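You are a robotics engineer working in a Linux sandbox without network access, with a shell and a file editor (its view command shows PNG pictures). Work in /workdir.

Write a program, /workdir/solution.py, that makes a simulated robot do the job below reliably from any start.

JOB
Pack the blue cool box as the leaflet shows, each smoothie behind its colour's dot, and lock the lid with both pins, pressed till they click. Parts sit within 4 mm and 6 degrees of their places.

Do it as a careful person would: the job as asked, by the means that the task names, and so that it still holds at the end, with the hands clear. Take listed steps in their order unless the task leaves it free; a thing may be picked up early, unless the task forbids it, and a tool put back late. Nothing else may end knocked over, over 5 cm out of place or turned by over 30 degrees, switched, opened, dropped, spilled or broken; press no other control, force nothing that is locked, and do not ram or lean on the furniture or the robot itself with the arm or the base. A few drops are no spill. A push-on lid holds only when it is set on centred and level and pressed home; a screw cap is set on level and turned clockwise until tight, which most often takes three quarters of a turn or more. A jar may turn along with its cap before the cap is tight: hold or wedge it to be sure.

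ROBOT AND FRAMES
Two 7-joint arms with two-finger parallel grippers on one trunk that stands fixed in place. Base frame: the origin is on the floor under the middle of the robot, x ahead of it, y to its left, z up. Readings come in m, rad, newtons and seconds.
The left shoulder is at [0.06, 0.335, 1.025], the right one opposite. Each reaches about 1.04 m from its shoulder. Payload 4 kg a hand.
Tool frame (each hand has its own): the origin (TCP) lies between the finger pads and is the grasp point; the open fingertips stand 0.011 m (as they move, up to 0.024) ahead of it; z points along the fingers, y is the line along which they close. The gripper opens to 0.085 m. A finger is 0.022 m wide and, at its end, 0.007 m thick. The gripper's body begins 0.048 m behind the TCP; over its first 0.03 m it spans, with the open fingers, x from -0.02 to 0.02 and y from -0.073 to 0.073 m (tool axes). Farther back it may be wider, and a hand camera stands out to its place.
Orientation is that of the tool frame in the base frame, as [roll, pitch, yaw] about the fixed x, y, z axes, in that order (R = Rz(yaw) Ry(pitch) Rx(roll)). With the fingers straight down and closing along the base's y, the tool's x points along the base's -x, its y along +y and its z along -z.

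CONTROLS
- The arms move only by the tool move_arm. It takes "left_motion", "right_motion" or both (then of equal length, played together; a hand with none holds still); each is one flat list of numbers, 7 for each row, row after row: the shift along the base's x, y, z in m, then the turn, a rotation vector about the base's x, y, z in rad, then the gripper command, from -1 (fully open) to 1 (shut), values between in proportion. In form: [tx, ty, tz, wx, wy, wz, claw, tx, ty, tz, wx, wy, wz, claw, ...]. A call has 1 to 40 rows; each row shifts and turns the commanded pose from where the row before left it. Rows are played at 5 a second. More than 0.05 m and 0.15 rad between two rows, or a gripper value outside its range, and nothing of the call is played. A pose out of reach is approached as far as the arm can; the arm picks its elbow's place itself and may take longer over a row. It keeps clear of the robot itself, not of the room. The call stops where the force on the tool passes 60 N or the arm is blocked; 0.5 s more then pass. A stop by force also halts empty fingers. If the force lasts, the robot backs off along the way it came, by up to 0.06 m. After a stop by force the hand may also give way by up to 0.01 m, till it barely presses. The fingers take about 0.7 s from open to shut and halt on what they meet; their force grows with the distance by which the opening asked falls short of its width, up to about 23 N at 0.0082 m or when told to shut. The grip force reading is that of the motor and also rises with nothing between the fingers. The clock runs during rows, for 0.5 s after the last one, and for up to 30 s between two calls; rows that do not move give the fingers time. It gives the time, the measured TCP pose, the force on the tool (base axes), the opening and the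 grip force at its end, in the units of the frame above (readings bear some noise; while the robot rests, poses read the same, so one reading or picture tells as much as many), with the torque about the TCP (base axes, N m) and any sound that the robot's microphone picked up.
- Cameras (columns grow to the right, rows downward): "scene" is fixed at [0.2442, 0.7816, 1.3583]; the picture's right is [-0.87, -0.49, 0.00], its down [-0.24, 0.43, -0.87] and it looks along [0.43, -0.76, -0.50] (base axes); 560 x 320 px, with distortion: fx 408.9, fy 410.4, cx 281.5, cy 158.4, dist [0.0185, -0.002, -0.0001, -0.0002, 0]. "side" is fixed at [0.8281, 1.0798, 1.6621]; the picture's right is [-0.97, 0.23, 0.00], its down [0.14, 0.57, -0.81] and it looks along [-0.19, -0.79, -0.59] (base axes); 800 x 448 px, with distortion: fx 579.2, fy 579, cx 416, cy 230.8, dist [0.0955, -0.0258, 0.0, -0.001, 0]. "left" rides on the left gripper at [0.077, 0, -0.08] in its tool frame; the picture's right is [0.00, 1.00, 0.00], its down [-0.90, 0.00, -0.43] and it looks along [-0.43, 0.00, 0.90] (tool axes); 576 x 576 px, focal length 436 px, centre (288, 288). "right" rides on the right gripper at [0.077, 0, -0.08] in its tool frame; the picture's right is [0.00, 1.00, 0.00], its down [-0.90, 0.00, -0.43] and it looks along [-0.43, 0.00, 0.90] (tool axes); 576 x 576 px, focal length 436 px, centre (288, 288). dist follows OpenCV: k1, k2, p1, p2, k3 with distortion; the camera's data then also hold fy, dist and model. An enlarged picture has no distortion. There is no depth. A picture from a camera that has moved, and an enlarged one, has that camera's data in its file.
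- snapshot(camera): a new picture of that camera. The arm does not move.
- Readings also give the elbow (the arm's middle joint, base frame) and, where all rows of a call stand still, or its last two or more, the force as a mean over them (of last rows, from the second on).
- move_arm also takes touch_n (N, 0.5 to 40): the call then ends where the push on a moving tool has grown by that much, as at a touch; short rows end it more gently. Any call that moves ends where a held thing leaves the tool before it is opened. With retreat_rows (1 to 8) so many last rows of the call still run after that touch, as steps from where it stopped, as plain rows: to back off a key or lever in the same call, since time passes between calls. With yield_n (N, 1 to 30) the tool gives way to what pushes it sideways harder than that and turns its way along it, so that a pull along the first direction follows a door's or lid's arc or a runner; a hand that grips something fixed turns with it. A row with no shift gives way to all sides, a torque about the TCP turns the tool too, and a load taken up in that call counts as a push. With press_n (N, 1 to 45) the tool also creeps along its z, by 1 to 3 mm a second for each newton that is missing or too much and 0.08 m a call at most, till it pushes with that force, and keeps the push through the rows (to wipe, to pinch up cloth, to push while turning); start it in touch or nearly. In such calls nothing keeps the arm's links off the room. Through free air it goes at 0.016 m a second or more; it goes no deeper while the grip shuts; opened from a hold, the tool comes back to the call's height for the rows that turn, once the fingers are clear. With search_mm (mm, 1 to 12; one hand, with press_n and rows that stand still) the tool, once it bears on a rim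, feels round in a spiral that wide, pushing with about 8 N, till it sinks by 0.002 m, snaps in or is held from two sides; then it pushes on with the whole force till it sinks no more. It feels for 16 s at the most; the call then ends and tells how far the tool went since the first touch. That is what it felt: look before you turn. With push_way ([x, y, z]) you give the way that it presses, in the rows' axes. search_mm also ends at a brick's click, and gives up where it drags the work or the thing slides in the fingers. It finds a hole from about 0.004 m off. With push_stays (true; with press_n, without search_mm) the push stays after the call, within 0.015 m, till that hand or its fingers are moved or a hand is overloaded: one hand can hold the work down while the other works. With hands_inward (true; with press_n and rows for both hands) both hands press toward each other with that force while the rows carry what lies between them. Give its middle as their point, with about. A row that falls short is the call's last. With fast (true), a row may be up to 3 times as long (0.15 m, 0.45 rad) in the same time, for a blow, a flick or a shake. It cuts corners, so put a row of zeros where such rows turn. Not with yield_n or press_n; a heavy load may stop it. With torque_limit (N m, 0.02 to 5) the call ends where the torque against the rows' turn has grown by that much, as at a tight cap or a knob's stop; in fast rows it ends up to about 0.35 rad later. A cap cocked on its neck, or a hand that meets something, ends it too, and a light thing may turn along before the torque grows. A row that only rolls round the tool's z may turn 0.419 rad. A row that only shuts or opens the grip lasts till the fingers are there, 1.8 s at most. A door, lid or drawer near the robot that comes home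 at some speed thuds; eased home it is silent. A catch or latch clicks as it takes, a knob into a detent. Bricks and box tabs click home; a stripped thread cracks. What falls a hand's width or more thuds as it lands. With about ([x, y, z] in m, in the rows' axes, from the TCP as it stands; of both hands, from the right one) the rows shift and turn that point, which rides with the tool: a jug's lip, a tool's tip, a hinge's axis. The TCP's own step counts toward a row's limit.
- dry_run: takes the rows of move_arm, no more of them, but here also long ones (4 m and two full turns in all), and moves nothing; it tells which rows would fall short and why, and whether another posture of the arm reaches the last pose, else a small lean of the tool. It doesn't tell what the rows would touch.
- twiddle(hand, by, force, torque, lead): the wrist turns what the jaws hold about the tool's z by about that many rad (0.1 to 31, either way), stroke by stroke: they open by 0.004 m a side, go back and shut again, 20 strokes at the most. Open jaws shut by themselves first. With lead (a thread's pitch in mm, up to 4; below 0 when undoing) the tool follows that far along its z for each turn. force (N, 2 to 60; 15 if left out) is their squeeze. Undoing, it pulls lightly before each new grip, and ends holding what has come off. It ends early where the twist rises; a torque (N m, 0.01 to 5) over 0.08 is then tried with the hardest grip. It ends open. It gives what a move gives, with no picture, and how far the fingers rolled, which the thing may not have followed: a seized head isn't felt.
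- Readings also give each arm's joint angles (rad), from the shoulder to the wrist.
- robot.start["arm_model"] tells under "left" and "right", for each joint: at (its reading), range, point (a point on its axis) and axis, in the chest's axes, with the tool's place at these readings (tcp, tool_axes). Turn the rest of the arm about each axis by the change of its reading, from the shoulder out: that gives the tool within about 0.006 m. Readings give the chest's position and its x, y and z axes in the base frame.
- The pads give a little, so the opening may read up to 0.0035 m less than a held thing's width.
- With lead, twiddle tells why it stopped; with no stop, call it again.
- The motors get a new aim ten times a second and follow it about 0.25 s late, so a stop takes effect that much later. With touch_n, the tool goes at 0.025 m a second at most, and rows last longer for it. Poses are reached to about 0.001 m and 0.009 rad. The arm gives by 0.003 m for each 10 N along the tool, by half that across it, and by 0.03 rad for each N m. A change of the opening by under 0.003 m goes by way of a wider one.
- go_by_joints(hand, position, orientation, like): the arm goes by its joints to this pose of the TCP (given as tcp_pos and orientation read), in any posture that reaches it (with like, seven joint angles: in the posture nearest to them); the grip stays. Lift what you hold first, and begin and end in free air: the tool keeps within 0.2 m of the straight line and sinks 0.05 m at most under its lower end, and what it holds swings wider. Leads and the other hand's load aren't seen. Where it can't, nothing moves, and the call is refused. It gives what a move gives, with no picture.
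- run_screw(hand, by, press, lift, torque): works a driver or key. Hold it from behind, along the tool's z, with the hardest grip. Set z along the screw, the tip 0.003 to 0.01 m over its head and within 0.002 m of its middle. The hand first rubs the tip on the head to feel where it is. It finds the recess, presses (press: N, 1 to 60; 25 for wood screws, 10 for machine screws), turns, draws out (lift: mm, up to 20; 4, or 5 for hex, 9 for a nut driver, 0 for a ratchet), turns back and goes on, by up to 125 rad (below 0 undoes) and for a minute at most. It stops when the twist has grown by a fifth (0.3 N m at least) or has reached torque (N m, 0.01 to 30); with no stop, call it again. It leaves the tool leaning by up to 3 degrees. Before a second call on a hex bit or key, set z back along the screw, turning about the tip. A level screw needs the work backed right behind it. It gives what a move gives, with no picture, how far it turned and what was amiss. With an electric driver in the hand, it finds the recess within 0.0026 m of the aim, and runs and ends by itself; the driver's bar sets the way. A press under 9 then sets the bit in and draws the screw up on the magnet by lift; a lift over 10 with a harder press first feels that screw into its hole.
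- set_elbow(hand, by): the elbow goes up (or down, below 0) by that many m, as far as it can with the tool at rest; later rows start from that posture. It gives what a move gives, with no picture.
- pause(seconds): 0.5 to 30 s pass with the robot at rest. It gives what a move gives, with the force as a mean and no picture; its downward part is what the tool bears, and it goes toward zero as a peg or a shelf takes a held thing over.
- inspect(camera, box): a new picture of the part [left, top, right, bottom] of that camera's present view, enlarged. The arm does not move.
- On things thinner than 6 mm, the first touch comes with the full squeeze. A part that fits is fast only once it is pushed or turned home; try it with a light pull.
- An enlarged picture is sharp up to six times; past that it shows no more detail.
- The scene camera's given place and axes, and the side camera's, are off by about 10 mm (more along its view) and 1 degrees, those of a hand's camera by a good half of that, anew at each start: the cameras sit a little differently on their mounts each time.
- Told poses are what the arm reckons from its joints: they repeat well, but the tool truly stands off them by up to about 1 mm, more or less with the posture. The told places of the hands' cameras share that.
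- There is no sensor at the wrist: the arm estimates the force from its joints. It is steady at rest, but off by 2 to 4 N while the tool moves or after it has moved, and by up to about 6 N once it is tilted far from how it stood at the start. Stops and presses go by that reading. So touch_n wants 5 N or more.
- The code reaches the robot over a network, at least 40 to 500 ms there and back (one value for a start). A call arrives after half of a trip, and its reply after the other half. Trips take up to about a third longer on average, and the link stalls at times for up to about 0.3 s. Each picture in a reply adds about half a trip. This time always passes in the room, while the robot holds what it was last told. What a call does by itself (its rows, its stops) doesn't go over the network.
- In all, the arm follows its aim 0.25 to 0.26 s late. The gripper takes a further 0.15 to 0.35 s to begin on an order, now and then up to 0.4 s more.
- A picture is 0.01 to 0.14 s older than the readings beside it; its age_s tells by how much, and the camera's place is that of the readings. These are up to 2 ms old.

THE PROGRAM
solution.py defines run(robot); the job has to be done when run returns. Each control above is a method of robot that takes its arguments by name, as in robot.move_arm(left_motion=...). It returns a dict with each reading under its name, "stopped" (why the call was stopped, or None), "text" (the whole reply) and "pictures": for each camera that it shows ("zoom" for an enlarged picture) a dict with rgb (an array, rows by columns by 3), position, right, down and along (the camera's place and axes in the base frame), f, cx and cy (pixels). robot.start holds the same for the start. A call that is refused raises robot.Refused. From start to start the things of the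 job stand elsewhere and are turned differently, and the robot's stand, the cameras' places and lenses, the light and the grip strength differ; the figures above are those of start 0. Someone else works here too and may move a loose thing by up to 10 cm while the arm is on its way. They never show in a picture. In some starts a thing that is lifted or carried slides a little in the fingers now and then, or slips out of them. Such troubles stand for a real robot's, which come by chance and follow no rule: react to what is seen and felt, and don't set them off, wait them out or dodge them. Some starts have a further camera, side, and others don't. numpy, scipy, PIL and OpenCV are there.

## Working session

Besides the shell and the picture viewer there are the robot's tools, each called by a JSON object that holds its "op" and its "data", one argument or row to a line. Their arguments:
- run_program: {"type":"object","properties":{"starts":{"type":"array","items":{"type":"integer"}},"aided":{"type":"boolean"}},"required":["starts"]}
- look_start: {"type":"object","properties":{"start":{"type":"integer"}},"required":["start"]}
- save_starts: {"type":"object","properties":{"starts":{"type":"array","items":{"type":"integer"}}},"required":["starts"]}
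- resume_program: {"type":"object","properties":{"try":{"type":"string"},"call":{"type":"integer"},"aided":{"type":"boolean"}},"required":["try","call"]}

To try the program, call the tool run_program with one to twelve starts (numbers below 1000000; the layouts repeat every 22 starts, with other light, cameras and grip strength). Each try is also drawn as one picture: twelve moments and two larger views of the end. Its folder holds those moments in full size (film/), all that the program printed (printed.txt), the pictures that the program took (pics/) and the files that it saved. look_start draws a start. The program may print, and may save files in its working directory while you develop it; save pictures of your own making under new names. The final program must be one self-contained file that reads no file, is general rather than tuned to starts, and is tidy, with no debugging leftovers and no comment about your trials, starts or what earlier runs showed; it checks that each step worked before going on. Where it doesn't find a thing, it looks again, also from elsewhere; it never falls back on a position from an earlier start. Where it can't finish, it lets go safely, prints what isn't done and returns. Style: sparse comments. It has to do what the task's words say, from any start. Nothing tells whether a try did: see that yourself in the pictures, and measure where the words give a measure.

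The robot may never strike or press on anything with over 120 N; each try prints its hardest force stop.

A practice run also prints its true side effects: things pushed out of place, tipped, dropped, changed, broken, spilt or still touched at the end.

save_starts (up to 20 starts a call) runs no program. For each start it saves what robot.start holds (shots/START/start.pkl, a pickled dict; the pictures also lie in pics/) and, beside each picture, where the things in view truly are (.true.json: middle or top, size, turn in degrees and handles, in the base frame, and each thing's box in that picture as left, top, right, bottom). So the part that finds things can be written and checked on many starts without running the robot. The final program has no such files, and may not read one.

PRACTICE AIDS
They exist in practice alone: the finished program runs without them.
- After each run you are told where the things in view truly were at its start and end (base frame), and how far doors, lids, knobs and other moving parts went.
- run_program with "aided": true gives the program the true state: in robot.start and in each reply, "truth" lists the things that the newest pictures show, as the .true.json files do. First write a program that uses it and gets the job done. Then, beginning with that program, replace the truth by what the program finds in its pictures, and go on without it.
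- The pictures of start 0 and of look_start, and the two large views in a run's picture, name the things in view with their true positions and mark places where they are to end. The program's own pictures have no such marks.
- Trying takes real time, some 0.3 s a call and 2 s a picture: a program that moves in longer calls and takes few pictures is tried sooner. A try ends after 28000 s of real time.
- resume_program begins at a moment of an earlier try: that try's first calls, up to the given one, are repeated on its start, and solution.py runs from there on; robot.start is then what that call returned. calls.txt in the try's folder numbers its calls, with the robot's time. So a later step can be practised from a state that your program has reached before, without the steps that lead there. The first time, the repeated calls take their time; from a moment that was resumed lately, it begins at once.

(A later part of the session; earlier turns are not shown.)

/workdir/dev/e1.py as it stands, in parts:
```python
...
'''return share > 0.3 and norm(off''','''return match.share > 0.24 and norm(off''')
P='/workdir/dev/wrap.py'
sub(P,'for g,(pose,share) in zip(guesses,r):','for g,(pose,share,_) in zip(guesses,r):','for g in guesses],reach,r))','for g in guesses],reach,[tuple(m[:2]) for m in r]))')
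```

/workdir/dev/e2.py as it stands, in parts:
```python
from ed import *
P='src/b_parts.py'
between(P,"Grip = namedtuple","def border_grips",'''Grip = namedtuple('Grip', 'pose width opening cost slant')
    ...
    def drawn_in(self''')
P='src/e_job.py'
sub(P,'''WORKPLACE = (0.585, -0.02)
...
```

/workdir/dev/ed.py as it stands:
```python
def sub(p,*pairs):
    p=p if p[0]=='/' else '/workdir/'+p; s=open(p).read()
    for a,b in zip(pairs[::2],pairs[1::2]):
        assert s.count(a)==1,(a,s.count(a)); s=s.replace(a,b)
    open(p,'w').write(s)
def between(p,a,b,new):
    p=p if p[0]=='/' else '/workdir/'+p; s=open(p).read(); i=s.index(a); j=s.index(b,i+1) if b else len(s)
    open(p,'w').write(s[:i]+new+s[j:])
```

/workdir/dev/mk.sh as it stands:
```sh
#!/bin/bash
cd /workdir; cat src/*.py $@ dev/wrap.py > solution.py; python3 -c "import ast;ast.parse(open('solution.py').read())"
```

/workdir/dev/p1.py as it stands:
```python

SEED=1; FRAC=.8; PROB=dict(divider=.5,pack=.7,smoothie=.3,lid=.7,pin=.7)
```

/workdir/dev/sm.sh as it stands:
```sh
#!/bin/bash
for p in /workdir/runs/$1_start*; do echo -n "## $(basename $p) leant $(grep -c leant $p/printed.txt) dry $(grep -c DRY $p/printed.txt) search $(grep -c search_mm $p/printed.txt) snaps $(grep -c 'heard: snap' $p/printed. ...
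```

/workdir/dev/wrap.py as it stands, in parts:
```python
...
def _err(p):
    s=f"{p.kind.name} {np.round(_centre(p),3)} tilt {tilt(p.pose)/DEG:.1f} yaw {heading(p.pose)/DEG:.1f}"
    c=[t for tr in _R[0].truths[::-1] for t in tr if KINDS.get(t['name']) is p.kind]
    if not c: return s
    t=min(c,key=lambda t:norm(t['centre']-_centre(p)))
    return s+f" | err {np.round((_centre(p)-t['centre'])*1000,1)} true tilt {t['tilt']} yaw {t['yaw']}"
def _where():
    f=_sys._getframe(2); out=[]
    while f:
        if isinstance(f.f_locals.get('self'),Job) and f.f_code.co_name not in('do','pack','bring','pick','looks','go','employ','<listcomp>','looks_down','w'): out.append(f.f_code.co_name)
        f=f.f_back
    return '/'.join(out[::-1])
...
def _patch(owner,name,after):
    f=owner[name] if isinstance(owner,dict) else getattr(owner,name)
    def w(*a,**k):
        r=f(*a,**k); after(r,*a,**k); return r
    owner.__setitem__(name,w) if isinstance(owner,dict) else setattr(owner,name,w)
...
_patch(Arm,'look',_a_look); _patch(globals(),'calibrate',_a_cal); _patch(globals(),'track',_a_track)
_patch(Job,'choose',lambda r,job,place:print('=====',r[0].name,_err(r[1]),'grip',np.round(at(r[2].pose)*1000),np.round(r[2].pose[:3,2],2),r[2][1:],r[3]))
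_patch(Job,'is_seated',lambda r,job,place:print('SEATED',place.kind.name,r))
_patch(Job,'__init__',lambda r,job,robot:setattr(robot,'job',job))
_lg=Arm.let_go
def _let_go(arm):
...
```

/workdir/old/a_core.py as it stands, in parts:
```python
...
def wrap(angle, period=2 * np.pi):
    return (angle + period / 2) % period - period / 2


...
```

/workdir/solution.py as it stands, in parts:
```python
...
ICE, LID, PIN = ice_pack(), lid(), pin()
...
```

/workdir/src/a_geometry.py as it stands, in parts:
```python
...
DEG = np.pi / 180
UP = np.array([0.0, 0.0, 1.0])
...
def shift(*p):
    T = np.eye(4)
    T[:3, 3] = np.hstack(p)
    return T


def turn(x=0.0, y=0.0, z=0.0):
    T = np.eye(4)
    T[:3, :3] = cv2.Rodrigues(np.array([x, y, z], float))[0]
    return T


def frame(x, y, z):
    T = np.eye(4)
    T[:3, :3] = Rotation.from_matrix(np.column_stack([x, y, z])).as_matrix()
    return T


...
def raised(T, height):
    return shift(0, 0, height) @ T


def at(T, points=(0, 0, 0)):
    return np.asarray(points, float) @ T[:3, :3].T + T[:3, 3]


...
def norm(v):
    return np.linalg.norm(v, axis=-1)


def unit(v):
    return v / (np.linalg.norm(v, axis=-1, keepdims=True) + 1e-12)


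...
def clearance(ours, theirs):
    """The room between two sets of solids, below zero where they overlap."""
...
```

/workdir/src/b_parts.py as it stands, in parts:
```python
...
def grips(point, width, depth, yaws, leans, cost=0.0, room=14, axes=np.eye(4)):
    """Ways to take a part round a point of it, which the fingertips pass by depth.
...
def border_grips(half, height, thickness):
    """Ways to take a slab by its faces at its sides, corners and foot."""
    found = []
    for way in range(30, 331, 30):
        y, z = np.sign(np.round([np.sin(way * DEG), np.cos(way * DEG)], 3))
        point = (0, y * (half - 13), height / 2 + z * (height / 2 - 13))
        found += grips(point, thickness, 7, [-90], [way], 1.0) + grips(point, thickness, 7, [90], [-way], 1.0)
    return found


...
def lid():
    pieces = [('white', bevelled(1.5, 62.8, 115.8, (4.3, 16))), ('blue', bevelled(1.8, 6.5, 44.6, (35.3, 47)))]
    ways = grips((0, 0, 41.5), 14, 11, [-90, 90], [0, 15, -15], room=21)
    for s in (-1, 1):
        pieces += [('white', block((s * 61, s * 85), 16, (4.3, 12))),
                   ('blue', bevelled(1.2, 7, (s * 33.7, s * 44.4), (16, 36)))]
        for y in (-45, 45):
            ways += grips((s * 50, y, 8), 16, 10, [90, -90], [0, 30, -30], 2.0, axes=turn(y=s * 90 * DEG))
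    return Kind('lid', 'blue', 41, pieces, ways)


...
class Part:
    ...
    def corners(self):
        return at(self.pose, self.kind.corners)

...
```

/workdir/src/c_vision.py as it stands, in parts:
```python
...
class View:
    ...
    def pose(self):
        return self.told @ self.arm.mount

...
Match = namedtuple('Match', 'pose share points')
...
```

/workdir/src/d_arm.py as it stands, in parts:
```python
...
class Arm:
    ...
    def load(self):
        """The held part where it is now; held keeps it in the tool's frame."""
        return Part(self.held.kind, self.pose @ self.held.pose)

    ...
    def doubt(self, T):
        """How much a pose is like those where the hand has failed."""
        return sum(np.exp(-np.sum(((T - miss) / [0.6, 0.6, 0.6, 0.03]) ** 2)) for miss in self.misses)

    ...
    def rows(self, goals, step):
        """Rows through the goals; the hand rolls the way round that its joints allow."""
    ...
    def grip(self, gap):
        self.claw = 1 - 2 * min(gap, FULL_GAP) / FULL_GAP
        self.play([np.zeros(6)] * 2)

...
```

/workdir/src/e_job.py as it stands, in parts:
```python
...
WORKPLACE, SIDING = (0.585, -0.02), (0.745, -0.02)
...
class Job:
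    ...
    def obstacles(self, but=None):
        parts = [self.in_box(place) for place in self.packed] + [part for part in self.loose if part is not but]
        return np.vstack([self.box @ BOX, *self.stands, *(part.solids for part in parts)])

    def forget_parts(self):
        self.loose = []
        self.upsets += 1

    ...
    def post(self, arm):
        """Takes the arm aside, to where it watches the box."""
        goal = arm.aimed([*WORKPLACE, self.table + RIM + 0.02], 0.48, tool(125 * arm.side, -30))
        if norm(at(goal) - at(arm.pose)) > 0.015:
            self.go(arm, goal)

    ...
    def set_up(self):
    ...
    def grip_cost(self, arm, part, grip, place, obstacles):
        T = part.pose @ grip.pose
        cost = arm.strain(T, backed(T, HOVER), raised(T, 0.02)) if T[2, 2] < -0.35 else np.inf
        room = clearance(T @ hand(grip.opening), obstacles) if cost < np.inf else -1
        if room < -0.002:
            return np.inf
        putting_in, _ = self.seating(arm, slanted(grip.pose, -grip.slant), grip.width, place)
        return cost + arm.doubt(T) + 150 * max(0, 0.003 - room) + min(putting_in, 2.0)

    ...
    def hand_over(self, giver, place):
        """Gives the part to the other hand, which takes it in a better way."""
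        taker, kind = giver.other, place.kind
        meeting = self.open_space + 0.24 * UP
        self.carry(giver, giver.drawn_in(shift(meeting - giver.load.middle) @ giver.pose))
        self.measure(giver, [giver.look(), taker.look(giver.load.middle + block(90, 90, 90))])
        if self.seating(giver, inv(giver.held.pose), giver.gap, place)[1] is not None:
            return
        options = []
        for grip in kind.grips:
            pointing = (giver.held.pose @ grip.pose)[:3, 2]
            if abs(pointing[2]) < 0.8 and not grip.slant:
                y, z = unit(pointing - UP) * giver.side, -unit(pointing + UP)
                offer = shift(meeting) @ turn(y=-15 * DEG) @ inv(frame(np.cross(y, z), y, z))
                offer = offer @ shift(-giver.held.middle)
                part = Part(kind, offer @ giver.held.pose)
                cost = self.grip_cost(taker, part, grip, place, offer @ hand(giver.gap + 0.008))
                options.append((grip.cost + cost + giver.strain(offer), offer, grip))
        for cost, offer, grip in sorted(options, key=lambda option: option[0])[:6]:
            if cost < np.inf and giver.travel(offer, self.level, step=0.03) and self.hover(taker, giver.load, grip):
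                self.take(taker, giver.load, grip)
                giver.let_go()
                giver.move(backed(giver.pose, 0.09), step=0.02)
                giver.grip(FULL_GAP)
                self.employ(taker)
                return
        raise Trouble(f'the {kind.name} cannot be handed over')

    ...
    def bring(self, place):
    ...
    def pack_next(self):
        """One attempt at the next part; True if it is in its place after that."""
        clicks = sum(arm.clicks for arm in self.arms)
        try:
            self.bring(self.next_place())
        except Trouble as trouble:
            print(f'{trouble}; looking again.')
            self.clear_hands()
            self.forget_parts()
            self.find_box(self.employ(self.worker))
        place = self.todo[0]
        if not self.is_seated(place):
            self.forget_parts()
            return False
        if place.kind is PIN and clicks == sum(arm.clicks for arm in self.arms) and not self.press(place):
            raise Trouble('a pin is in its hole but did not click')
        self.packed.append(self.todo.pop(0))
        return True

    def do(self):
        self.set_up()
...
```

```bash
cd /workdir/dev && python3 - <<'EOF'
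from ed import *
sub('src/e_job.py','''        self.packed.append(self.todo.pop(0))
''','''        self.packed.append(self.todo.pop(0))
        if not all(part.stands for part in self.loose):
            self.forget_parts()
''')
sub('dev/wrap.py',"lambda r,job,place:print('=====',r[0].name,_err(r[1]),'grip',np.round(at(r[2].pose)*1000),np.round(r[2].pose[:3,2],2),r[2][1:],r[3]))","lambda r,job,place,parts:print('=====',r[0].name,_err(r[1]),'grip',np.round(at(r[2].pose)*1000),np.round(r[2].pose[:3,2],2),np.round(r[2][1:],3)) if r else print('NO GRIP',_err(parts[0])))",
"('do','pack','bring'","('do','pack_next','<genexpr>','next_place','bring'",
"_lg=Arm.let_go","""for _n in('hand_over','drag','draw_nearer'): _patch(Job,_n,lambda r,*a,_n=_n:print('DID',_n))
_lg=Arm.let_go""")
EOF
cat > t19.py <<'EOF'
# kinematic dry test of recovery planning
from env import *
import collections
start=pickle.load(open('/workdir/shots/0/start.pkl','rb'))
class R:
    Refused=KeyError
    def __init__(s): s.start=dict(start); s.st=dict(start,stopped=None,text=''); s.width=0
    def dry_run(s,**k): return dict(text='')
    def set_elbow(s,**k): return s.st
    def move_arm(s,**k):
        h='left' if 'left_motion' in k else 'right'; rows=np.reshape(k[h+'_motion'],(-1,7)); st=s.st=dict(s.st)
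        assert norm(rows[:,:3]).max()<=.05 and norm(rows[:,3:6]).max()<=.15
        Q=Rotation.from_euler('xyz',st[h+'_orientation'])
        for r in rows: Q=Rotation.from_rotvec(r[3:6])*Q
        st[h+'_orientation']=Q.as_euler('xyz'); st[h+'_tcp_pos']=st[h+'_tcp_pos']+rows[:,:3].sum(0)
        st[h+'_finger_gap']=(1-rows[-1,6])/2*.085 if rows[-1,6]<1 else s.w.get(h,0)
        return st
Arm.look=lambda *a:None
refine=lambda v,p,*a:(p,Match(p.pose,1,99))
Job.follow_box=lambda *a:True
Job.measure=lambda s,arm,v,o=():[Match(g.pose,1,99) for g in o]
EV=[]
def spy(n):
    f=getattr(Job,n)
    def w(s,*a):
        if n=='take': a[0].robot.w[a[0].name]=a[2].width; EV.append(f'{a[0].name[0]}{a[2].width*1000:.0f}'+(f's{a[2].slant}' if a[2].slant else ''))
        else: EV.append(n)
        if n=='drag':
            p=a[0]; way=(s.open_space-p.middle)*[1,1,0]; r=f(s,*a); p.pose=shift(unit(way)*min(norm(way),.14))@p.pose; return r
        return f(s,*a)
    setattr(Job,n,w)
for n in('take','slide_box','drag'): spy(n)
Job.forget_parts=lambda s:None
def scene(k):
    r=R(); r.w={}; j=Job(r); j.box=shift(WORKPLACE,.74); j.packed=j.todo[:k]; j.todo=j.todo[k:]
    z=.748; home=[(.595,.225),(.595,.361),(.549,.292),(.646,.225),(.646,.361)]+[(x,y) for x in(.585,.655) for y in(-.24,-.31,-.38)]+[(.775,.29),(.77,-.26),(.77,-.33)]
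    allp=[Part(p.kind,shift(h,z)) for p,h in zip(j.packed+j.todo,home)]
    j.stands=[p.pose@p.kind.stand for p in allp if p.kind.stand is not None]
    j.loose=allp[k+1:]
    return j,allp[k]
if __name__=='__main__':
  rng=np.random.default_rng(0)
  for k in map(int,sys.argv[2:]):
    C=collections.Counter(); t=time.time()
    for trial in range(int(sys.argv[1])):
        j,p=scene(k); kind=p.kind; home=at(p.pose)
        while trial:
            c=home+(at(j.box)-home)*rng.uniform(0,.5)+rng.normal(0,.03,3)
            T=turn(z=rng.uniform(0,6.3))@turn(y=(np.pi/2 if kind is not LID else rng.uniform(0,.8)))@shift(0,0,-kind.corners[:,2].max()/2)
            p=Part(kind,shift(c[:2],0)@T); p.pose=raised(p.pose,.748-p.corners[:,2].min())
            if clearance(p.solids,np.vstack(j.stands))<0: p.pose=raised(p.pose,.0145)
            if clearance(p.solids,j.obstacles())>0 and c[0]>.51: break
        j.loose.append(p); EV.clear(); j.find=lambda kind:[p]
        try: j.bring(j.todo[0]); C[' '.join(EV)]+=1
        except Trouble as e: C[' '.join(EV)+' FAIL '+str(e)]+=1
    print(kind.name,f'{(time.time()-t)/int(sys.argv[1]):.1f}s'); [print('   ',n,s) for s,n in C.most_common()]
EOF
python3 t19.py 20 1 2 4 10 11 12 2>&1 | grep -v -i warn
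```

```text
Traceback (most recent call last):
  File "/workdir/dev/t19.py", line 54, in <module>
    try: j.bring(j.todo[0]); C[' '.join(EV)]+=1
         ~~~~~~~^^^^^^^^^^^
  File "/workdir/src/e_job.py", line 469, in bring
    self.pick(place)
    ~~~~~~~~~^^^^^^^
  File "/workdir/src/e_job.py", line 369, in pick
    self.take(arm, part, grip)
    ~~~~~~~~~^^^^^^^^^^^^^^^^^
  File "/workdir/dev/t19.py", line 30, in w
    return f(s,*a)
  File "/workdir/src/e_job.py", line 308, in take
    self.reach_for(arm, part, grip)
    ~~~~~~~~~~~~~~^^^^^^^^^^^^^^^^^
  File "/workdir/src/e_job.py", line 294, in reach_for
    part, match = refine([arm.look()], part, [5, 5, 0, 0, 0, 3], 0.008, [self.obstacles(part)])
                  ~~~~~~^^^^^^^^^^^^^^^^^^^^^^^^^^^^^^^^^^^^^^^^^^^^^^^^^^^^^^^^^^^^^^^^^^^^^^^
  File "/workdir/src/c_vision.py", line 164, in refine
    match = track(views, [guess], reach)[0]
            ~~~~~^^^^^^^^^^^^^^^^^^^^^^^
  File "/workdir/src/c_vision.py", line 142, in track
    terms = [(view, guess.edges, guess.covers, seen(v, g))
                                               ~~~~^^^^^^
  File "/workdir/src/c_vision.py", line 137, in seen
    back, pivot = inv(views[v].pose), guesses[g].pivot
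                      ^^^^^^^^^^^^^
AttributeError: 'NoneType' object has no attribute 'pose'
```

```bash
cd /workdir/dev && sed -i 's/^refine=lambda/import env; env.refine=lambda/' t19.py && python3 t19.py 20 1 2 4 10 11 12 2>&1 | grep -v -i warn
```

```text
short divider 0.3s
    10 l75 r3
    8 slide_box slide_box slide_box slide_box slide_box FAIL no hand can get at the short divider
    1 l3
    1 r75 l3
long divider 0.2s
    19 l75 r3
    1 l3
ice pack 0.3s
    17 l16 r20 l16
    1 l16
    1 l16s9 r20 l20 r20 l20 r20 l20 FAIL the ice pack does not go in
    1 slide_box slide_box slide_box slide_box slide_box FAIL no hand can get at the ice pack
green smoothie 0.3s
    10 r30
    9 r44 l30
    1 r30s-27
Traceback (most recent call last):
  File "/workdir/dev/t19.py", line 54, in <module>
    try: j.bring(j.todo[0]); C[' '.join(EV)]+=1
         ~~~~~~~^^^^^^^^^^^
  File "/workdir/src/e_job.py", line 469, in bring
    self.pick(place)
    ~~~~~~~~~^^^^^^^
  File "/workdir/src/e_job.py", line 367, in pick
    self.loose.remove(part)
    ~~~~~~~~~~~~~~~~~^^^^^^
ValueError: list.remove(x): x not in list
```

```bash
cd /workdir/dev && python3 - <<'EOF'
from ed import *
sub('dev/t19.py',"        if n=='drag':","        if n=='slide_box': a[0].robot.w[a[0].name]=.032\n        if n=='drag':","except Trouble as e","except (Trouble,ValueError) as e","('take','slide_box','drag')","('take','slide_box','drag','draw_nearer')")
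sub('src/b_parts.py','''        found += grips(point, thickness, 7, [-90], [way], 1.0) + grips(point, thickness, 7, [90], [-way], 1.0)
''','''        for s in (-1, 1):
            found += grips(point, thickness, 7, [-90 * s], [way * s], 1 + 0.5 * abs(np.cos(way * DEG)))
''')
between('src/e_job.py','        for grip in kind.grips:\n            pointing','                offer = offer @ shift','''        for grip, lean in product(kind.grips, (-15, -35, 5)):
            pointing = (giver.held.pose @ grip.pose)[:3, 2]
            if abs(pointing[2]) < 0.8 and not grip.slant:
                y, z = unit(pointing - UP) * giver.side, -unit(pointing + UP)
                offer = shift(meeting) @ turn(y=lean * DEG) @ inv(frame(np.cross(y, z), y, z))
''')
EOF
python3 t19.py 30 1 3 4 5 10 11 12 2>&1 | grep -v -i warn
```

```text
short divider 0.3s
    14 l75 r3
    7 slide_box l75 r3 slide_box
    5 slide_box drag l75 r3 slide_box
    2 r75 l3
    1 l3
    1 slide_box drag drag l75 r3 slide_box
ice pack 0.5s
    24 l16 r20 l16
    3 slide_box l16 r20 l16 slide_box
    1 l16
    1 l16s-9 r20 l16
    1 slide_box drag r16 l20 r16 slide_box
ice pack 0.5s
    26 l16 r20 l16
    2 slide_box l16 r20 l16 slide_box
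    1 l16
    1 l16s9 r20 l16
purple smoothie 0.8s
    10 r44 l30
    5 slide_box r44 l30 slide_box
    4 slide_box drag r44 l30 slide_box
    3 slide_box r30 l44 r30 slide_box
    3 slide_box r30s-36 slide_box
    2 l30 r44 l30
    1 r30
    1 r30 l44 r30
    1 r30s-36
green smoothie 0.4s
    12 r44 l30
    10 r30
    3 l30
    2 r30s-27
    2 l30s27
    1 slide_box r44 l30 slide_box
lid 0.0s
    18 l14
    3 l14s-36
    2 draw_nearer draw_nearer FAIL list.remove(x): x not in list
    2 l14s18
    2 r14
    1 r16 l14
    1 l14s36
    1 l14s-9
pin 1.1s
    16 r8 l18
    8 r18
    2 l18s-9
    1 slide_box r8 l18 slide_box
    1 drag r8s-18 l18
    1 drag l8s-18 r18
    1 r8s9 l18
```

```bash
cd /workdir/dev && python3 - <<'EOF'
from ed import *
sub('src/b_parts.py','''        for s in (-1, 1):
            found += grips(point, thickness, 7, [-90 * s], [way * s], 1 + 0.5 * abs(np.cos(way * DEG)))
''','''        found += grips(point, thickness, 7, [-90], [way], 1.0) + grips(point, thickness, 7, [90], [-way], 1.0)
''')
sub('src/e_job.py','''        return cost + arm.doubt(T) + 150 * max(0, 0.003 - room) + min(putting_in, 2.0)''','''        handing_over = 2 + 2 * grip.pose[2, 2] ** 2
        return cost + arm.doubt(T) + 150 * max(0, 0.003 - room) + min(putting_in, handing_over)''')
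EOF
cat > drop.py <<'EOF'


import random as _rd
_drop=dict(done=set(),rng=None)
def HOOK(s,name,kw,tag):
    """Test only: opens the hand part-way through the first carry of some parts."""
    j=s.job
    if _drop['rng'] is None: _drop['rng']=_rd.Random(int(s.start['pictures']['left']['rgb'].sum())+SEED)
    R=_drop['rng']
    if name!='move_arm' or tag!='line_up/carry' or len(j.todo) in _drop['done']: return None
    _drop['done'].add(len(j.todo))
    if R.random()>PROB.get(j.todo[0].kind.name.split()[-1],0): return None
    key=[k for k in kw if 'motion' in k][0]; rows=np.reshape(kw[key],(-1,7))
    n=R.randint(2,11)
    rows=np.vstack([rows,np.zeros((9,7))])[:n+4]; rows[n:,6]=-1
    print('INJECTED DROP',j.todo[0].kind.name,n)
    r=dict(s._r.move_arm(**{key:rows.ravel().tolist()})); r['text']+='\nleft the tool'
    return r
def _do(self):
    self.set_up(); skipped=0
    while self.todo:
        if not any(self.pack_next() for _ in range(5)):
            print('SKIPPED',self.todo.pop(0).kind.name); skipped+=1; self.loose=[]
            if skipped>1: return
    self.post(self.worker)
Job.do=_do
EOF
echo "
SEED=2; FRAC=.8; PROB=dict(divider=.35,pack=.55,smoothie=.25,lid=.6,pin=.5)" > p1.py; python3 t19.py 10 1 3 5 2>&1 | grep -v -i warn; ./mk.sh dev/p1.py dev/drop.py
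```

```text
short divider 0.4s
    4 l75 r3
    2 slide_box l75 r3 slide_box
    2 slide_box drag l75 r3 slide_box
    1 l3
    1 slide_box drag drag l75 r3 slide_box
ice pack 0.4s
    8 l16 r20 l16
    1 l16
    1 slide_box l16 r20 l16 slide_box
purple smoothie 0.8s
    6 r44 l30
    1 r30
    1 r30s36
    1 l44 r30
    1 slide_box drag r44 l30 slide_box
```

{"op": "run_program", "data": {
  "starts": [6,9,12,13,14,17,19,20],
  "aided": true
}}

```text
start 6: the program ran to its end; ended at 788 s after 548 calls; force stops 0; side effects: none; picture: runs/013_start6/film.png
truly, at the start (base frame, m): blue cool box middle [0.785, -0.029, 0.801], turned -93.0 degrees; short divider middle [0.583, 0.35, 0.785], turned -91.0 degrees; short divider middle [0.581, 0.214, 0.785], turned -91.0 degrees; long divider middle [0.537, 0.283, 0.785], turned -91.0 degrees; ice pack middle [0.634, 0.349, 0.799], turned -1.0 degrees; ice pack middle [0.632, 0.213, 0.799], turned -1.0 degrees; green smoothie bottle middle [0.576, -0.238, 0.799], turned -87.0 degrees; green smoothie bottle middle [0.661, -0.234, 0.799], turned -87.0 degrees; yellow smoothie bottle middle [0.58, -0.323, 0.799], turned -87.0 degrees; yellow smoothie bottle middle [0.665, -0.319, 0.799], turned -87.0 degrees; purple smoothie bottle middle [0.585, -0.408, 0.799], turned -87.0 degrees; purple smoothie bottle middle [0.67, -0.404, 0.799], turned -87.0 degrees; cool box lid middle [0.765, 0.279, 0.772], turned -91.0 degrees; locking pin middle [0.762, -0.257, 0.766], turned -87.0 degrees; locking pin middle [0.766, -0.327, 0.766], turned -87.0 degrees; cream packing board middle [0.695, -0.32, 0.751], turned -87.0 degrees
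truly, at the end (base frame, m): blue cool box middle [0.581, -0.013, 0.801], turned -87.0 degrees; short divider middle [0.58, 0.013, 0.79], turned -177.0 degrees; short divider middle [0.583, -0.039, 0.79], turned 3.0 degrees; long divider middle [0.582, -0.013, 0.79], turned -87.0 degrees; ice pack middle [0.576, 0.08, 0.804], turned -87.0 degrees; ice pack middle [0.586, -0.107, 0.804], turned -87.0 degrees; green smoothie bottle middle [0.553, 0.04, 0.804], turned -85.0 degrees; green smoothie bottle middle [0.605, 0.042, 0.804], turned -56.0 degrees; yellow smoothie bottle middle [0.553, -0.014, 0.804], turned -85.0 degrees; yellow smoothie bottle middle [0.609, -0.012, 0.804], turned -87.0 degrees; purple smoothie bottle middle [0.558, -0.067, 0.804], turned -83.0 degrees; purple smoothie bottle middle [0.611, -0.065, 0.804], turned -86.0 degrees; cool box lid middle [0.581, -0.013, 0.881], turned -87.0 degrees; locking pin middle [0.507, -0.017, 0.867], turned -83.0 degrees; locking pin middle [0.654, -0.009, 0.867], turned -84.0 degrees
                                                                                                                                                                                                                                                                                                                                                                                                                                                                                                                                                                                                                                                                                                                                                                                                                                                                                                                                                                                                                                                                                                                                                                                                                                                                                                                                                                                        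                                                                                                                                                                                                                                                                                                                                                                                                                                                                                                                                                                                                                                                                                                                                                                                                                                                                                                                                                                                                                                                                                                                                                                                                        end

start 9: the program ran to its end; ended at 996 s after 602 calls; force stops 1, the hardest at 60 N; side effects: none; picture: runs/013_start9/film.png
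truly, at the start (base frame, m): blue cool box middle [0.795, -0.033, 0.801], turned -98.0 degrees; short divider middle [0.595, 0.333, 0.785], turned -89.0 degrees; short divider middle [0.598, 0.197, 0.785], turned -89.0 degrees; long divider middle [0.552, 0.264, 0.785], turned -89.0 degrees; ice pack middle [0.646, 0.334, 0.799], turned 1.0 degrees; ice pack middle [0.649, 0.198, 0.799], turned 1.0 degrees; green smoothie bottle middle [0.581, -0.263, 0.799], turned -83.0 degrees; green smoothie bottle middle [0.666, -0.252, 0.799], turned -83.0 degrees; yellow smoothie bottle middle [0.592, -0.347, 0.799], turned -83.0 degrees; yellow smoothie bottle middle [0.677, -0.336, 0.799], turned -83.0 degrees; purple smoothie bottle middle [0.603, -0.431, 0.799], turned -83.0 degrees; purple smoothie bottle middle [0.688, -0.42, 0.799], turned -83.0 degrees; cool box lid middle [0.779, 0.269, 0.772], turned -89.0 degrees; locking pin middle [0.768, -0.266, 0.766], turned -83.0 degrees; locking pin middle [0.777, -0.336, 0.766], turned -83.0 degrees; yellow packing board middle [0.697, 0.268, 0.751], turned -89.0 degrees
truly, at the end (base frame, m): blue cool box middle [0.587, -0.022, 0.801], turned -90.0 degrees; short divider middle [0.586, 0.003, 0.79], turned 0.0 degrees; short divider middle [0.586, -0.049, 0.79], turned 0.0 degrees; long divider middle [0.587, -0.024, 0.79], turned -90.0 degrees; ice pack middle [0.587, 0.071, 0.804], turned -90.0 degrees; ice pack middle [0.588, -0.116, 0.804], turned -90.0 degrees; green smoothie bottle middle [0.561, 0.031, 0.804], turned -82.0 degrees; green smoothie bottle middle [0.614, 0.03, 0.804], turned -53.0 degrees; yellow smoothie bottle middle [0.56, -0.022, 0.804], turned -80.0 degrees; yellow smoothie bottle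 middle [0.613, -0.022, 0.804], turned -82.0 degrees; purple smoothie bottle middle [0.616, -0.075, 0.804], turned 162.0 degrees; purple smoothie bottle middle [0.561, -0.075, 0.804], turned -76.0 degrees; cool box lid middle [0.587, -0.023, 0.881], turned -90.0 degrees; locking pin middle [0.513, -0.023, 0.867], turned -82.0 degrees; locking pin middle [0.661, -0.022, 0.867], turned -82.0 degrees
                                                                                                                                                                                                                                                                                                                                                                                                                                                                                                                                                                                                                                                                                                                                                                                                                                                                                                                                                                                                                                                                                                                                                                                                                                                                                                                                                                                                                                                                                                                                                                                                                                                                                                                                                                                                                                                                                                                                                                                                                                                                               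                                                                                                                                                                                                                                                                                                                                                                                                                                                                                                                 end

start 12: the program ran to its end; ended at 114 s after 86 calls; force stops 0; side effects: none; picture: runs/013_start12/film.png
truly, at the start (base frame, m): blue cool box middle [0.757, -0.028, 0.801], turned -94.0 degrees; short divider middle [0.608, 0.353, 0.785], turned -95.0 degrees; short divider middle [0.597, 0.218, 0.785], turned -95.0 degrees; long divider middle [0.557, 0.289, 0.785], turned -95.0 degrees; ice pack middle [0.659, 0.349, 0.799], turned -5.0 degrees; ice pack middle [0.647, 0.213, 0.799], turned -5.0 degrees; green smoothie bottle middle [0.593, -0.236, 0.799], turned -88.0 degrees; green smoothie bottle middle [0.678, -0.233, 0.799], turned -88.0 degrees; yellow smoothie bottle middle [0.596, -0.321, 0.799], turned -88.0 degrees; yellow smoothie bottle middle [0.681, -0.318, 0.799], turned -88.0 degrees; purple smoothie bottle middle [0.599, -0.406, 0.799], turned -88.0 degrees; purple smoothie bottle middle [0.684, -0.403, 0.799], turned -88.0 degrees; cool box lid middle [0.784, 0.27, 0.772], turned -95.0 degrees; locking pin middle [0.779, -0.257, 0.766], turned -88.0 degrees; locking pin middle [0.782, -0.327, 0.766], turned -88.0 degrees
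truly, at the end (base frame, m): blue cool box middle [0.757, -0.028, 0.801], turned -94.0 degrees; short divider middle [0.608, 0.353, 0.785], turned -95.0 degrees; short divider middle [0.597, 0.218, 0.785], turned -95.0 degrees; long divider middle [0.557, 0.289, 0.785], turned -95.0 degrees; ice pack middle [0.659, 0.349, 0.799], turned -5.0 degrees; ice pack middle [0.647, 0.213, 0.799], turned -5.0 degrees; green smoothie bottle middle [0.593, -0.236, 0.799], turned -88.0 degrees; green smoothie bottle middle [0.678, -0.233, 0.799], turned -88.0 degrees; yellow smoothie bottle middle [0.596, -0.321, 0.799], turned -88.0 degrees; yellow smoothie bottle middle [0.681, -0.318, 0.799], turned -88.0 degrees; purple smoothie bottle middle [0.599, -0.406, 0.799], turned -88.0 degrees; purple smoothie bottle middle [0.684, -0.403, 0.799], turned -88.0 degrees; cool box lid middle [0.784, 0.27, 0.772], turned -95.0 degrees; locking pin middle [0.779, -0.257, 0.766], turned -88.0 degrees; locking pin middle [0.782, -0.327, 0.766], turned -88.0 degrees; yellow packing board middle [0.703, 0.277, 0.751], turned -95.0 degrees
                                                                                                                                                                                                                                                                                                                                                                                                                                                                                                                                                                                                                                                                                                                                                                                                                                                                                                                                                                                                                                                                                                                                                                                                                                                                                                             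                                                                                                                                                                                                                                                                                                                                                                                                                                                                                                                                                                                                                                                                                                                                                                                                                                                                                                                                                                                                                                                                                                                                                                                                                                                                                   end

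start 13: the program ran to its end; ended at 713 s after 451 calls; force stops 0; side effects: none; picture: runs/013_start13/film.png
truly, at the start (base frame, m): blue cool box middle [0.767, -0.02, 0.801], turned -95.0 degrees; short divider middle [0.599, 0.37, 0.785], turned -84.0 degrees; short divider middle [0.614, 0.235, 0.785], turned -84.0 degrees; long divider middle [0.562, 0.297, 0.785], turned -84.0 degrees; ice pack middle [0.65, 0.375, 0.799], turned 6.0 degrees; ice pack middle [0.664, 0.24, 0.799], turned 6.0 degrees; green smoothie bottle middle [0.595, -0.217, 0.799], turned -92.0 degrees; green smoothie bottle middle [0.68, -0.22, 0.799], turned -92.0 degrees; yellow smoothie bottle middle [0.592, -0.302, 0.799], turned -92.0 degrees; yellow smoothie bottle middle [0.677, -0.305, 0.799], turned -92.0 degrees; purple smoothie bottle middle [0.59, -0.387, 0.799], turned -92.0 degrees; purple smoothie bottle middle [0.675, -0.39, 0.799], turned -92.0 degrees; cool box lid middle [0.788, 0.322, 0.772], turned -84.0 degrees; locking pin middle [0.779, -0.251, 0.766], turned -92.0 degrees; locking pin middle [0.777, -0.321, 0.766], turned -92.0 degrees; yellow packing board middle [0.707, 0.313, 0.751], turned -84.0 degrees
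truly, at the end (base frame, m): blue cool box middle [0.59, -0.022, 0.801], turned -90.0 degrees; short divider middle [0.59, 0.004, 0.79], turned 0.0 degrees; short divider middle [0.59, -0.048, 0.79], turned -1.0 degrees; long divider middle [0.59, -0.022, 0.79], turned -90.0 degrees; ice pack middle [0.591, 0.071, 0.804], turned -90.0 degrees; ice pack middle [0.589, -0.116, 0.804], turned -90.0 degrees; green smoothie bottle middle [0.565, 0.032, 0.804], turned -92.0 degrees; green smoothie bottle middle [0.618, 0.031, 0.804], turned -62.0 degrees; yellow smoothie bottle middle [0.564, -0.021, 0.804], turned -94.0 degrees; yellow smoothie bottle middle [0.617, -0.021, 0.804], turned -92.0 degrees; purple smoothie bottle middle [0.563, -0.073, 0.804], turned -92.0 degrees; purple smoothie bottle middle [0.617, -0.075, 0.804], turned -93.0 degrees; cool box lid middle [0.59, -0.023, 0.881], turned -91.0 degrees; locking pin middle [0.516, -0.021, 0.867], turned -92.0 degrees; locking pin middle [0.664, -0.022, 0.867], turned -92.0 degrees
                                                                                                                                                                                                                                                                                                                                                                                                                                                                                                                                                                                                                                                                                                                                                                                                                                                                                                                                                                                                                                                                                                                                                                                                                                                                                                                                                                                            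                                                                                                                                                                                                                                                                                                                                                                                                                                                                                                                                                                                                                                                                                                                                                                                                                                                                                                                                                                                                                                                                                                                                                                                                    end

start 14: the program ran to its end; ended at 723 s after 450 calls; force stops 0; side effects: none; picture: runs/013_start14/film.png
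truly, at the start (base frame, m): blue cool box middle [0.78, 0.001, 0.801], turned -92.0 degrees; short divider middle [0.593, 0.358, 0.785], turned -82.0 degrees; short divider middle [0.611, 0.223, 0.785], turned -82.0 degrees; long divider middle [0.557, 0.284, 0.785], turned -82.0 degrees; ice pack middle [0.643, 0.365, 0.799], turned 8.0 degrees; ice pack middle [0.662, 0.23, 0.799], turned 8.0 degrees; green smoothie bottle middle [0.584, -0.221, 0.799], turned -93.0 degrees; green smoothie bottle middle [0.669, -0.226, 0.799], turned -93.0 degrees; yellow smoothie bottle middle [0.58, -0.306, 0.799], turned -93.0 degrees; yellow smoothie bottle middle [0.664, -0.311, 0.799], turned -93.0 degrees; purple smoothie bottle middle [0.575, -0.391, 0.799], turned -93.0 degrees; purple smoothie bottle middle [0.66, -0.396, 0.799], turned -93.0 degrees; cool box lid middle [0.783, 0.315, 0.772], turned -82.0 degrees; locking pin middle [0.767, -0.259, 0.766], turned -93.0 degrees; locking pin middle [0.764, -0.329, 0.766], turned -93.0 degrees; cream packing board middle [0.694, -0.315, 0.751], turned -93.0 degrees
truly, at the end (base frame, m): blue cool box middle [0.587, -0.019, 0.801], turned -90.0 degrees; short divider middle [0.587, 0.008, 0.79], turned 0.0 degrees; short divider middle [0.587, -0.044, 0.79], turned 0.0 degrees; long divider middle [0.587, -0.018, 0.79], turned -90.0 degrees; ice pack middle [0.587, 0.074, 0.804], turned -90.0 degrees; ice pack middle [0.588, -0.113, 0.804], turned -90.0 degrees; green smoothie bottle middle [0.561, 0.034, 0.804], turned -94.0 degrees; green smoothie bottle middle [0.615, 0.035, 0.804], turned -68.0 degrees; yellow smoothie bottle middle [0.561, -0.019, 0.804], turned -97.0 degrees; yellow smoothie bottle middle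 [0.613, -0.017, 0.804], turned -95.0 degrees; purple smoothie bottle middle [0.561, -0.071, 0.804], turned -92.0 degrees; purple smoothie bottle middle [0.615, -0.072, 0.804], turned -93.0 degrees; cool box lid middle [0.587, -0.02, 0.881], turned -90.0 degrees; locking pin middle [0.513, -0.019, 0.867], turned -93.0 degrees; locking pin middle [0.661, -0.019, 0.867], turned -93.0 degrees
                                                                                                                                                                                                                                                                                                                                                                                                                                                                                                                                                                                                                                                                                                                                                                                                                                                                                                                                                                                                                                                                                                                                                                                                                                                                                                                                                                                                                                                                                                                                                                                                                                                                                                                                                                                                                                                                                                                                                                                                                                                                                       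                                                                                                                                                                                                                                                                                                                                                                                                                                                                                                         end

start 17: the program ran to its end; ended at 660 s after 459 calls; force stops 0; side effects: none; picture: runs/013_start17/film.png
truly, at the start (base frame, m): blue cool box middle [0.746, -0.008, 0.801], turned -89.0 degrees; short divider middle [0.599, 0.356, 0.785], turned -91.0 degrees; short divider middle [0.596, 0.221, 0.785], turned -91.0 degrees; long divider middle [0.553, 0.29, 0.785], turned -91.0 degrees; ice pack middle [0.65, 0.355, 0.799], turned -1.0 degrees; ice pack middle [0.647, 0.219, 0.799], turned -1.0 degrees; green smoothie bottle middle [0.584, -0.243, 0.799], turned -88.0 degrees; green smoothie bottle middle [0.669, -0.24, 0.799], turned -88.0 degrees; yellow smoothie bottle middle [0.586, -0.328, 0.799], turned -88.0 degrees; yellow smoothie bottle middle [0.671, -0.325, 0.799], turned -88.0 degrees; purple smoothie bottle middle [0.589, -0.413, 0.799], turned -88.0 degrees; purple smoothie bottle middle [0.674, -0.41, 0.799], turned -88.0 degrees; cool box lid middle [0.781, 0.284, 0.772], turned -91.0 degrees; locking pin middle [0.77, -0.266, 0.766], turned -88.0 degrees; locking pin middle [0.772, -0.336, 0.766], turned -88.0 degrees
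truly, at the end (base frame, m): blue cool box middle [0.585, -0.021, 0.801], turned -90.0 degrees; short divider middle [0.585, 0.005, 0.79], turned 180.0 degrees; short divider middle [0.585, -0.048, 0.79], turned 0.0 degrees; long divider middle [0.585, -0.021, 0.79], turned -90.0 degrees; ice pack middle [0.585, 0.072, 0.804], turned -90.0 degrees; ice pack middle [0.585, -0.116, 0.804], turned -90.0 degrees; green smoothie bottle middle [0.558, 0.033, 0.804], turned -89.0 degrees; green smoothie bottle middle [0.612, 0.033, 0.804], turned -58.0 degrees; yellow smoothie bottle middle [0.56, -0.022, 0.804], turned -88.0 degrees; yellow smoothie bottle middle [0.612, -0.02, 0.804], turned -88.0 degrees; purple smoothie bottle middle [0.558, -0.075, 0.804], turned -90.0 degrees; purple smoothie bottle middle [0.612, -0.074, 0.804], turned -87.0 degrees; cool box lid middle [0.584, -0.021, 0.881], turned -90.0 degrees; locking pin middle [0.511, -0.021, 0.867], turned -89.0 degrees; locking pin middle [0.659, -0.022, 0.867], turned -89.0 degrees
                                                                                                                                                                                                                                                                                                                                                                                                                                                                                                                                                                                                                                                                                                                                                                                                                                                                                                                                                                                                                                                                                                                                                                                                                                                                                                                                                                                        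                                                                                                                                                                                                                                                                                                                                                                                                                                                                                                                                                                                                                                                                                                                                                                                                                                                                                                                                                                                                                                                                                                                                                                                                        end

start 19: the program ran to its end; ended at 98 s after 74 calls; force stops 0; side effects: none; picture: runs/013_start19/film.png
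truly, at the start (base frame, m): blue cool box middle [0.761, -0.016, 0.801], turned -92.0 degrees; short divider middle [0.593, 0.354, 0.785], turned -83.0 degrees; short divider middle [0.609, 0.219, 0.785], turned -83.0 degrees; long divider middle [0.556, 0.281, 0.785], turned -83.0 degrees; ice pack middle [0.643, 0.36, 0.799], turned 7.0 degrees; ice pack middle [0.66, 0.225, 0.799], turned 7.0 degrees; green smoothie bottle middle [0.571, -0.236, 0.799], turned -88.0 degrees; green smoothie bottle middle [0.656, -0.234, 0.799], turned -88.0 degrees; yellow smoothie bottle middle [0.573, -0.321, 0.799], turned -88.0 degrees; yellow smoothie bottle middle [0.658, -0.319, 0.799], turned -88.0 degrees; purple smoothie bottle middle [0.575, -0.406, 0.799], turned -88.0 degrees; purple smoothie bottle middle [0.66, -0.404, 0.799], turned -88.0 degrees; cool box lid middle [0.782, 0.308, 0.772], turned -83.0 degrees; locking pin middle [0.756, -0.259, 0.766], turned -88.0 degrees; locking pin middle [0.758, -0.329, 0.766], turned -88.0 degrees; cream packing board middle [0.688, -0.321, 0.751], turned -88.0 degrees
truly, at the end (base frame, m): blue cool box middle [0.761, -0.016, 0.801], turned -92.0 degrees; short divider middle [0.593, 0.354, 0.785], turned -83.0 degrees; short divider middle [0.609, 0.219, 0.785], turned -83.0 degrees; long divider middle [0.556, 0.281, 0.785], turned -83.0 degrees; ice pack middle [0.643, 0.36, 0.799], turned 7.0 degrees; ice pack middle [0.66, 0.225, 0.799], turned 7.0 degrees; green smoothie bottle middle [0.571, -0.236, 0.799], turned -88.0 degrees; green smoothie bottle middle [0.656, -0.234, 0.799], turned -88.0 degrees; yellow smoothie bottle middle [0.573, -0.321, 0.799], turned -88.0 degrees; yellow smoothie bottle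 middle [0.658, -0.319, 0.799], turned -88.0 degrees; purple smoothie bottle middle [0.575, -0.406, 0.799], turned -88.0 degrees; purple smoothie bottle middle [0.66, -0.404, 0.799], turned -88.0 degrees; cool box lid middle [0.782, 0.308, 0.772], turned -83.0 degrees; locking pin middle [0.756, -0.259, 0.766], turned -88.0 degrees; locking pin middle [0.758, -0.329, 0.766], turned -88.0 degrees; cream packing board middle [0.688, -0.321, 0.751], turned -88.0 degrees
                                                                                                                                                                                                                                                                                                                                                                                                                                                                                                                                                                                                                                                                                                                                                                                                                                                                                                                                                                                                                                                                                                                                                                                                                                                                                                                                                                                                                                                                                                                                                                                                                                                                                                                                                                                                                                                                                                                                                                                                        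                                                                                                                                                                                                                                                                                                                                                                                                                                                                                                                                                                                        end

start 20: the program ran to its end; ended at 686 s after 457 calls; force stops 0; side effects: none; picture: runs/013_start20/film.png
truly, at the start (base frame, m): blue cool box middle [0.765, -0.044, 0.801], turned -86.0 degrees; short divider middle [0.614, 0.36, 0.785], turned -94.0 degrees; short divider middle [0.604, 0.225, 0.785], turned -94.0 degrees; long divider middle [0.564, 0.296, 0.785], turned -94.0 degrees; ice pack middle [0.665, 0.357, 0.799], turned -4.0 degrees; ice pack middle [0.655, 0.221, 0.799], turned -4.0 degrees; green smoothie bottle middle [0.587, -0.243, 0.799], turned -89.0 degrees; green smoothie bottle middle [0.672, -0.241, 0.799], turned -89.0 degrees; yellow smoothie bottle middle [0.589, -0.328, 0.799], turned -89.0 degrees; yellow smoothie bottle middle [0.674, -0.326, 0.799], turned -89.0 degrees; purple smoothie bottle middle [0.591, -0.413, 0.799], turned -89.0 degrees; purple smoothie bottle middle [0.676, -0.411, 0.799], turned -89.0 degrees; cool box lid middle [0.792, 0.279, 0.772], turned -94.0 degrees; locking pin middle [0.773, -0.266, 0.766], turned -89.0 degrees; locking pin middle [0.774, -0.336, 0.766], turned -89.0 degrees
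truly, at the end (base frame, m): blue cool box middle [0.593, -0.022, 0.801], turned -91.0 degrees; short divider middle [0.594, 0.004, 0.79], turned 179.0 degrees; short divider middle [0.592, -0.047, 0.79], turned -1.0 degrees; long divider middle [0.593, -0.022, 0.79], turned 90.0 degrees; ice pack middle [0.594, 0.072, 0.804], turned -91.0 degrees; ice pack middle [0.593, -0.115, 0.804], turned -90.0 degrees; green smoothie bottle middle [0.566, 0.031, 0.804], turned -90.0 degrees; green smoothie bottle middle [0.619, 0.032, 0.804], turned -60.0 degrees; yellow smoothie bottle middle [0.567, -0.023, 0.804], turned -90.0 degrees; yellow smoothie bottle middle [0.62, -0.022, 0.804], turned -89.0 degrees; purple smoothie bottle middle [0.566, -0.075, 0.804], turned -89.0 degrees; purple smoothie bottle middle [0.618, -0.076, 0.804], turned -90.0 degrees; cool box lid middle [0.592, -0.022, 0.881], turned 89.0 degrees; locking pin middle [0.519, -0.021, 0.867], turned -89.0 degrees; locking pin middle [0.667, -0.023, 0.867], turned -89.0 degrees
                                                                                                                                                                                                                                                                                                                                                                                                                                                                                                                                                                                                                                                                                                                                                                                                                                                                                                                                                                                                                                                                                                                                                                                                                                                                                                                                                                                        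                                                                                                                                                                                                                                                                                                                                                                                                                                                                                                                                                                                                                                                                                                                                                                                                                                                                                                                                                                                                                                                                                                                                                                                                        end
```

```bash
cd /workdir; dev/sm.sh 013; grep -h -e CAL -e TRACK -e DRY runs/013_start{12,19}/printed.txt | cut -c1-220
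```

```text
## 013_start12 leant 0 dry 0 search 0 snaps 0: Stopped: the box could not be drawn near. Not done: short divider, short divider, long divider, ice pack, ice |CPU 2.149971326|
## 013_start13 leant 0 dry 1 search 0 snaps 2: DID draw_nearer|JUMP [-0.7 0.7 0.8] [-0.1 -0. -0. ]|The cool box is packed and both pins have clicked.|CPU 32.866683457|
## 013_start14 leant 0 dry 0 search 0 snaps 2: DID draw_nearer|The cool box is packed and both pins have clicked.|CPU 34.354247404|
## 013_start17 leant 0 dry 0 search 0 snaps 2: DID draw_nearer|The cool box is packed and both pins have clicked.|CPU 32.686078101|
## 013_start19 leant 0 dry 1 search 0 snaps 0: Stopped: the box could not be drawn near. Not done: short divider, short divider, long divider, ice pack, ice |CPU 1.5317052589999998|
## 013_start20 leant 0 dry 2 search 0 snaps 2: JUMP [-15.3 0.2 0.6] [ 0.1 -0.5 0.1]|DID draw_nearer|The cool box is packed and both pins have clicked.|CPU 36.667833771|
## 013_start6 leant 0 dry 1 search 0 snaps 2: 2 box is not where it was|The cool box is packed and both pins have clicked.|CPU 51.783945323|
## 013_start9 leant 0 dry 1 search 0 snaps 2: 3 purple smoothie slipped|fingers met something at the purple smoothie|DID hand_over|DID draw_nearer|The cool box is packed and both pins have clicked.|CPU 122.117881593|
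CAL left [-3.5 -5.4 -9.5] [ 7.6 -3.3 -8.4] (array([761.9, -28.7, 731.8]), np.float64(-3.69)) [188. 169. 151.] [[0.757, -0.028, 0.801]]
 TRACK _do/set_up/slide_box/follow_box [7] share 0.99 moved [-1.6  1.6 -1.4] [ 0.  0. -0.] box [ 0.7604 -0.027   0.7304]
CAL left [-3.6 -6.1 -8.3] [ 6.8 -3.6 -8.3] (array([762.6, -28.9, 730.7]), np.float64(-3.7)) [182. 164. 146.] [[0.757, -0.028, 0.801]]
 TRACK _do/set_up/slide_box/follow_box [11] share 0.99 moved [-2.1  1.8 -1.1] [ 0.  0. -0.] box [ 0.7607 -0.027   0.7296]
CAL left [-3.5 -5.8 -8.9] [ 7.3 -3.6 -8.5] (array([762.4, -29. , 731.3]), np.float64(-3.69)) [179. 162. 144.] [[0.757, -0.028, 0.801]]
 TRACK _do/set_up/slide_box/follow_box [15] share 1.00 moved [-1.8  1.8 -1. ] [0. 0. 0.] box [ 0.7607 -0.0271  0.7303]
CAL left [-3.8 -5.9 -8.9] [ 7.2 -3.7 -7.9] (array([762.6, -28.7, 731.1]), np.float64(-3.71)) [185. 166. 147.] [[0.757, -0.028, 0.801]]
 TRACK _do/set_up/slide_box/follow_box [19] share 0.99 moved [-1.8  1.6 -0.8] [ 0.  0. -0.] box [ 0.7609 -0.027   0.7303]
   #3 DRY _do/set_up/first_sighting left hand would fall short: row 11, 12, 13, 14, 15, 16, 17, 18, 19, 20, 21, 22, 23, 24, 25, 26, 27 (row 11: joint 6, 7 at its end (1 is at the shoulder); short by 0.016 m and 0.14 rad;
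CAL left [ 0.4  2.5 -4.6] [ -4.2 -10.    2.8] (array([765. , -18.8, 733.4]), np.float64(-1.82)) [181.5 162.  142. ] [[0.761, -0.016, 0.801]]
 TRACK _do/set_up/slide_box/follow_box [3] share 1.00 moved [-1.5  1.5 -1.1] [ 0.  0. -0.] box [ 0.7636 -0.0173  0.7323]
CAL left [ 0.5  2.9 -4.8] [ -4.2 -10.    2.6] (array([764.7, -18.8, 733.6]), np.float64(-1.82)) [180.  161.5 141. ] [[0.761, -0.016, 0.801]]
 TRACK _do/set_up/slide_box/follow_box [7] share 1.00 moved [-1.1  1.3 -0.5] [ 0.  0. -0.] box [ 0.7636 -0.0175  0.7331]
CAL left [ 0.3  2.5 -4.6] [ -4.6 -10.4   2.9] (array([765. , -18.6, 733.4]), np.float64(-1.84)) [187. 167. 146.] [[0.761, -0.016, 0.801]]
 TRACK _do/set_up/slide_box/follow_box [11] share 1.00 moved [-1.3  1.3 -0.3] [0. 0. 0.] box [ 0.7637 -0.0172  0.7331]
CAL left [ 0.2  2.3 -3.5] [ -3.9 -10.1   2.7] (array([765.6, -18.9, 732.4]), np.float64(-1.82)) [176. 158. 138.] [[0.761, -0.016, 0.801]]
 TRACK _do/set_up/slide_box/follow_box [15] share 1.00 moved [-1.7  1.8 -0.4] [ 0.  0. -0.] box [ 0.764  -0.0171  0.732 ]
```

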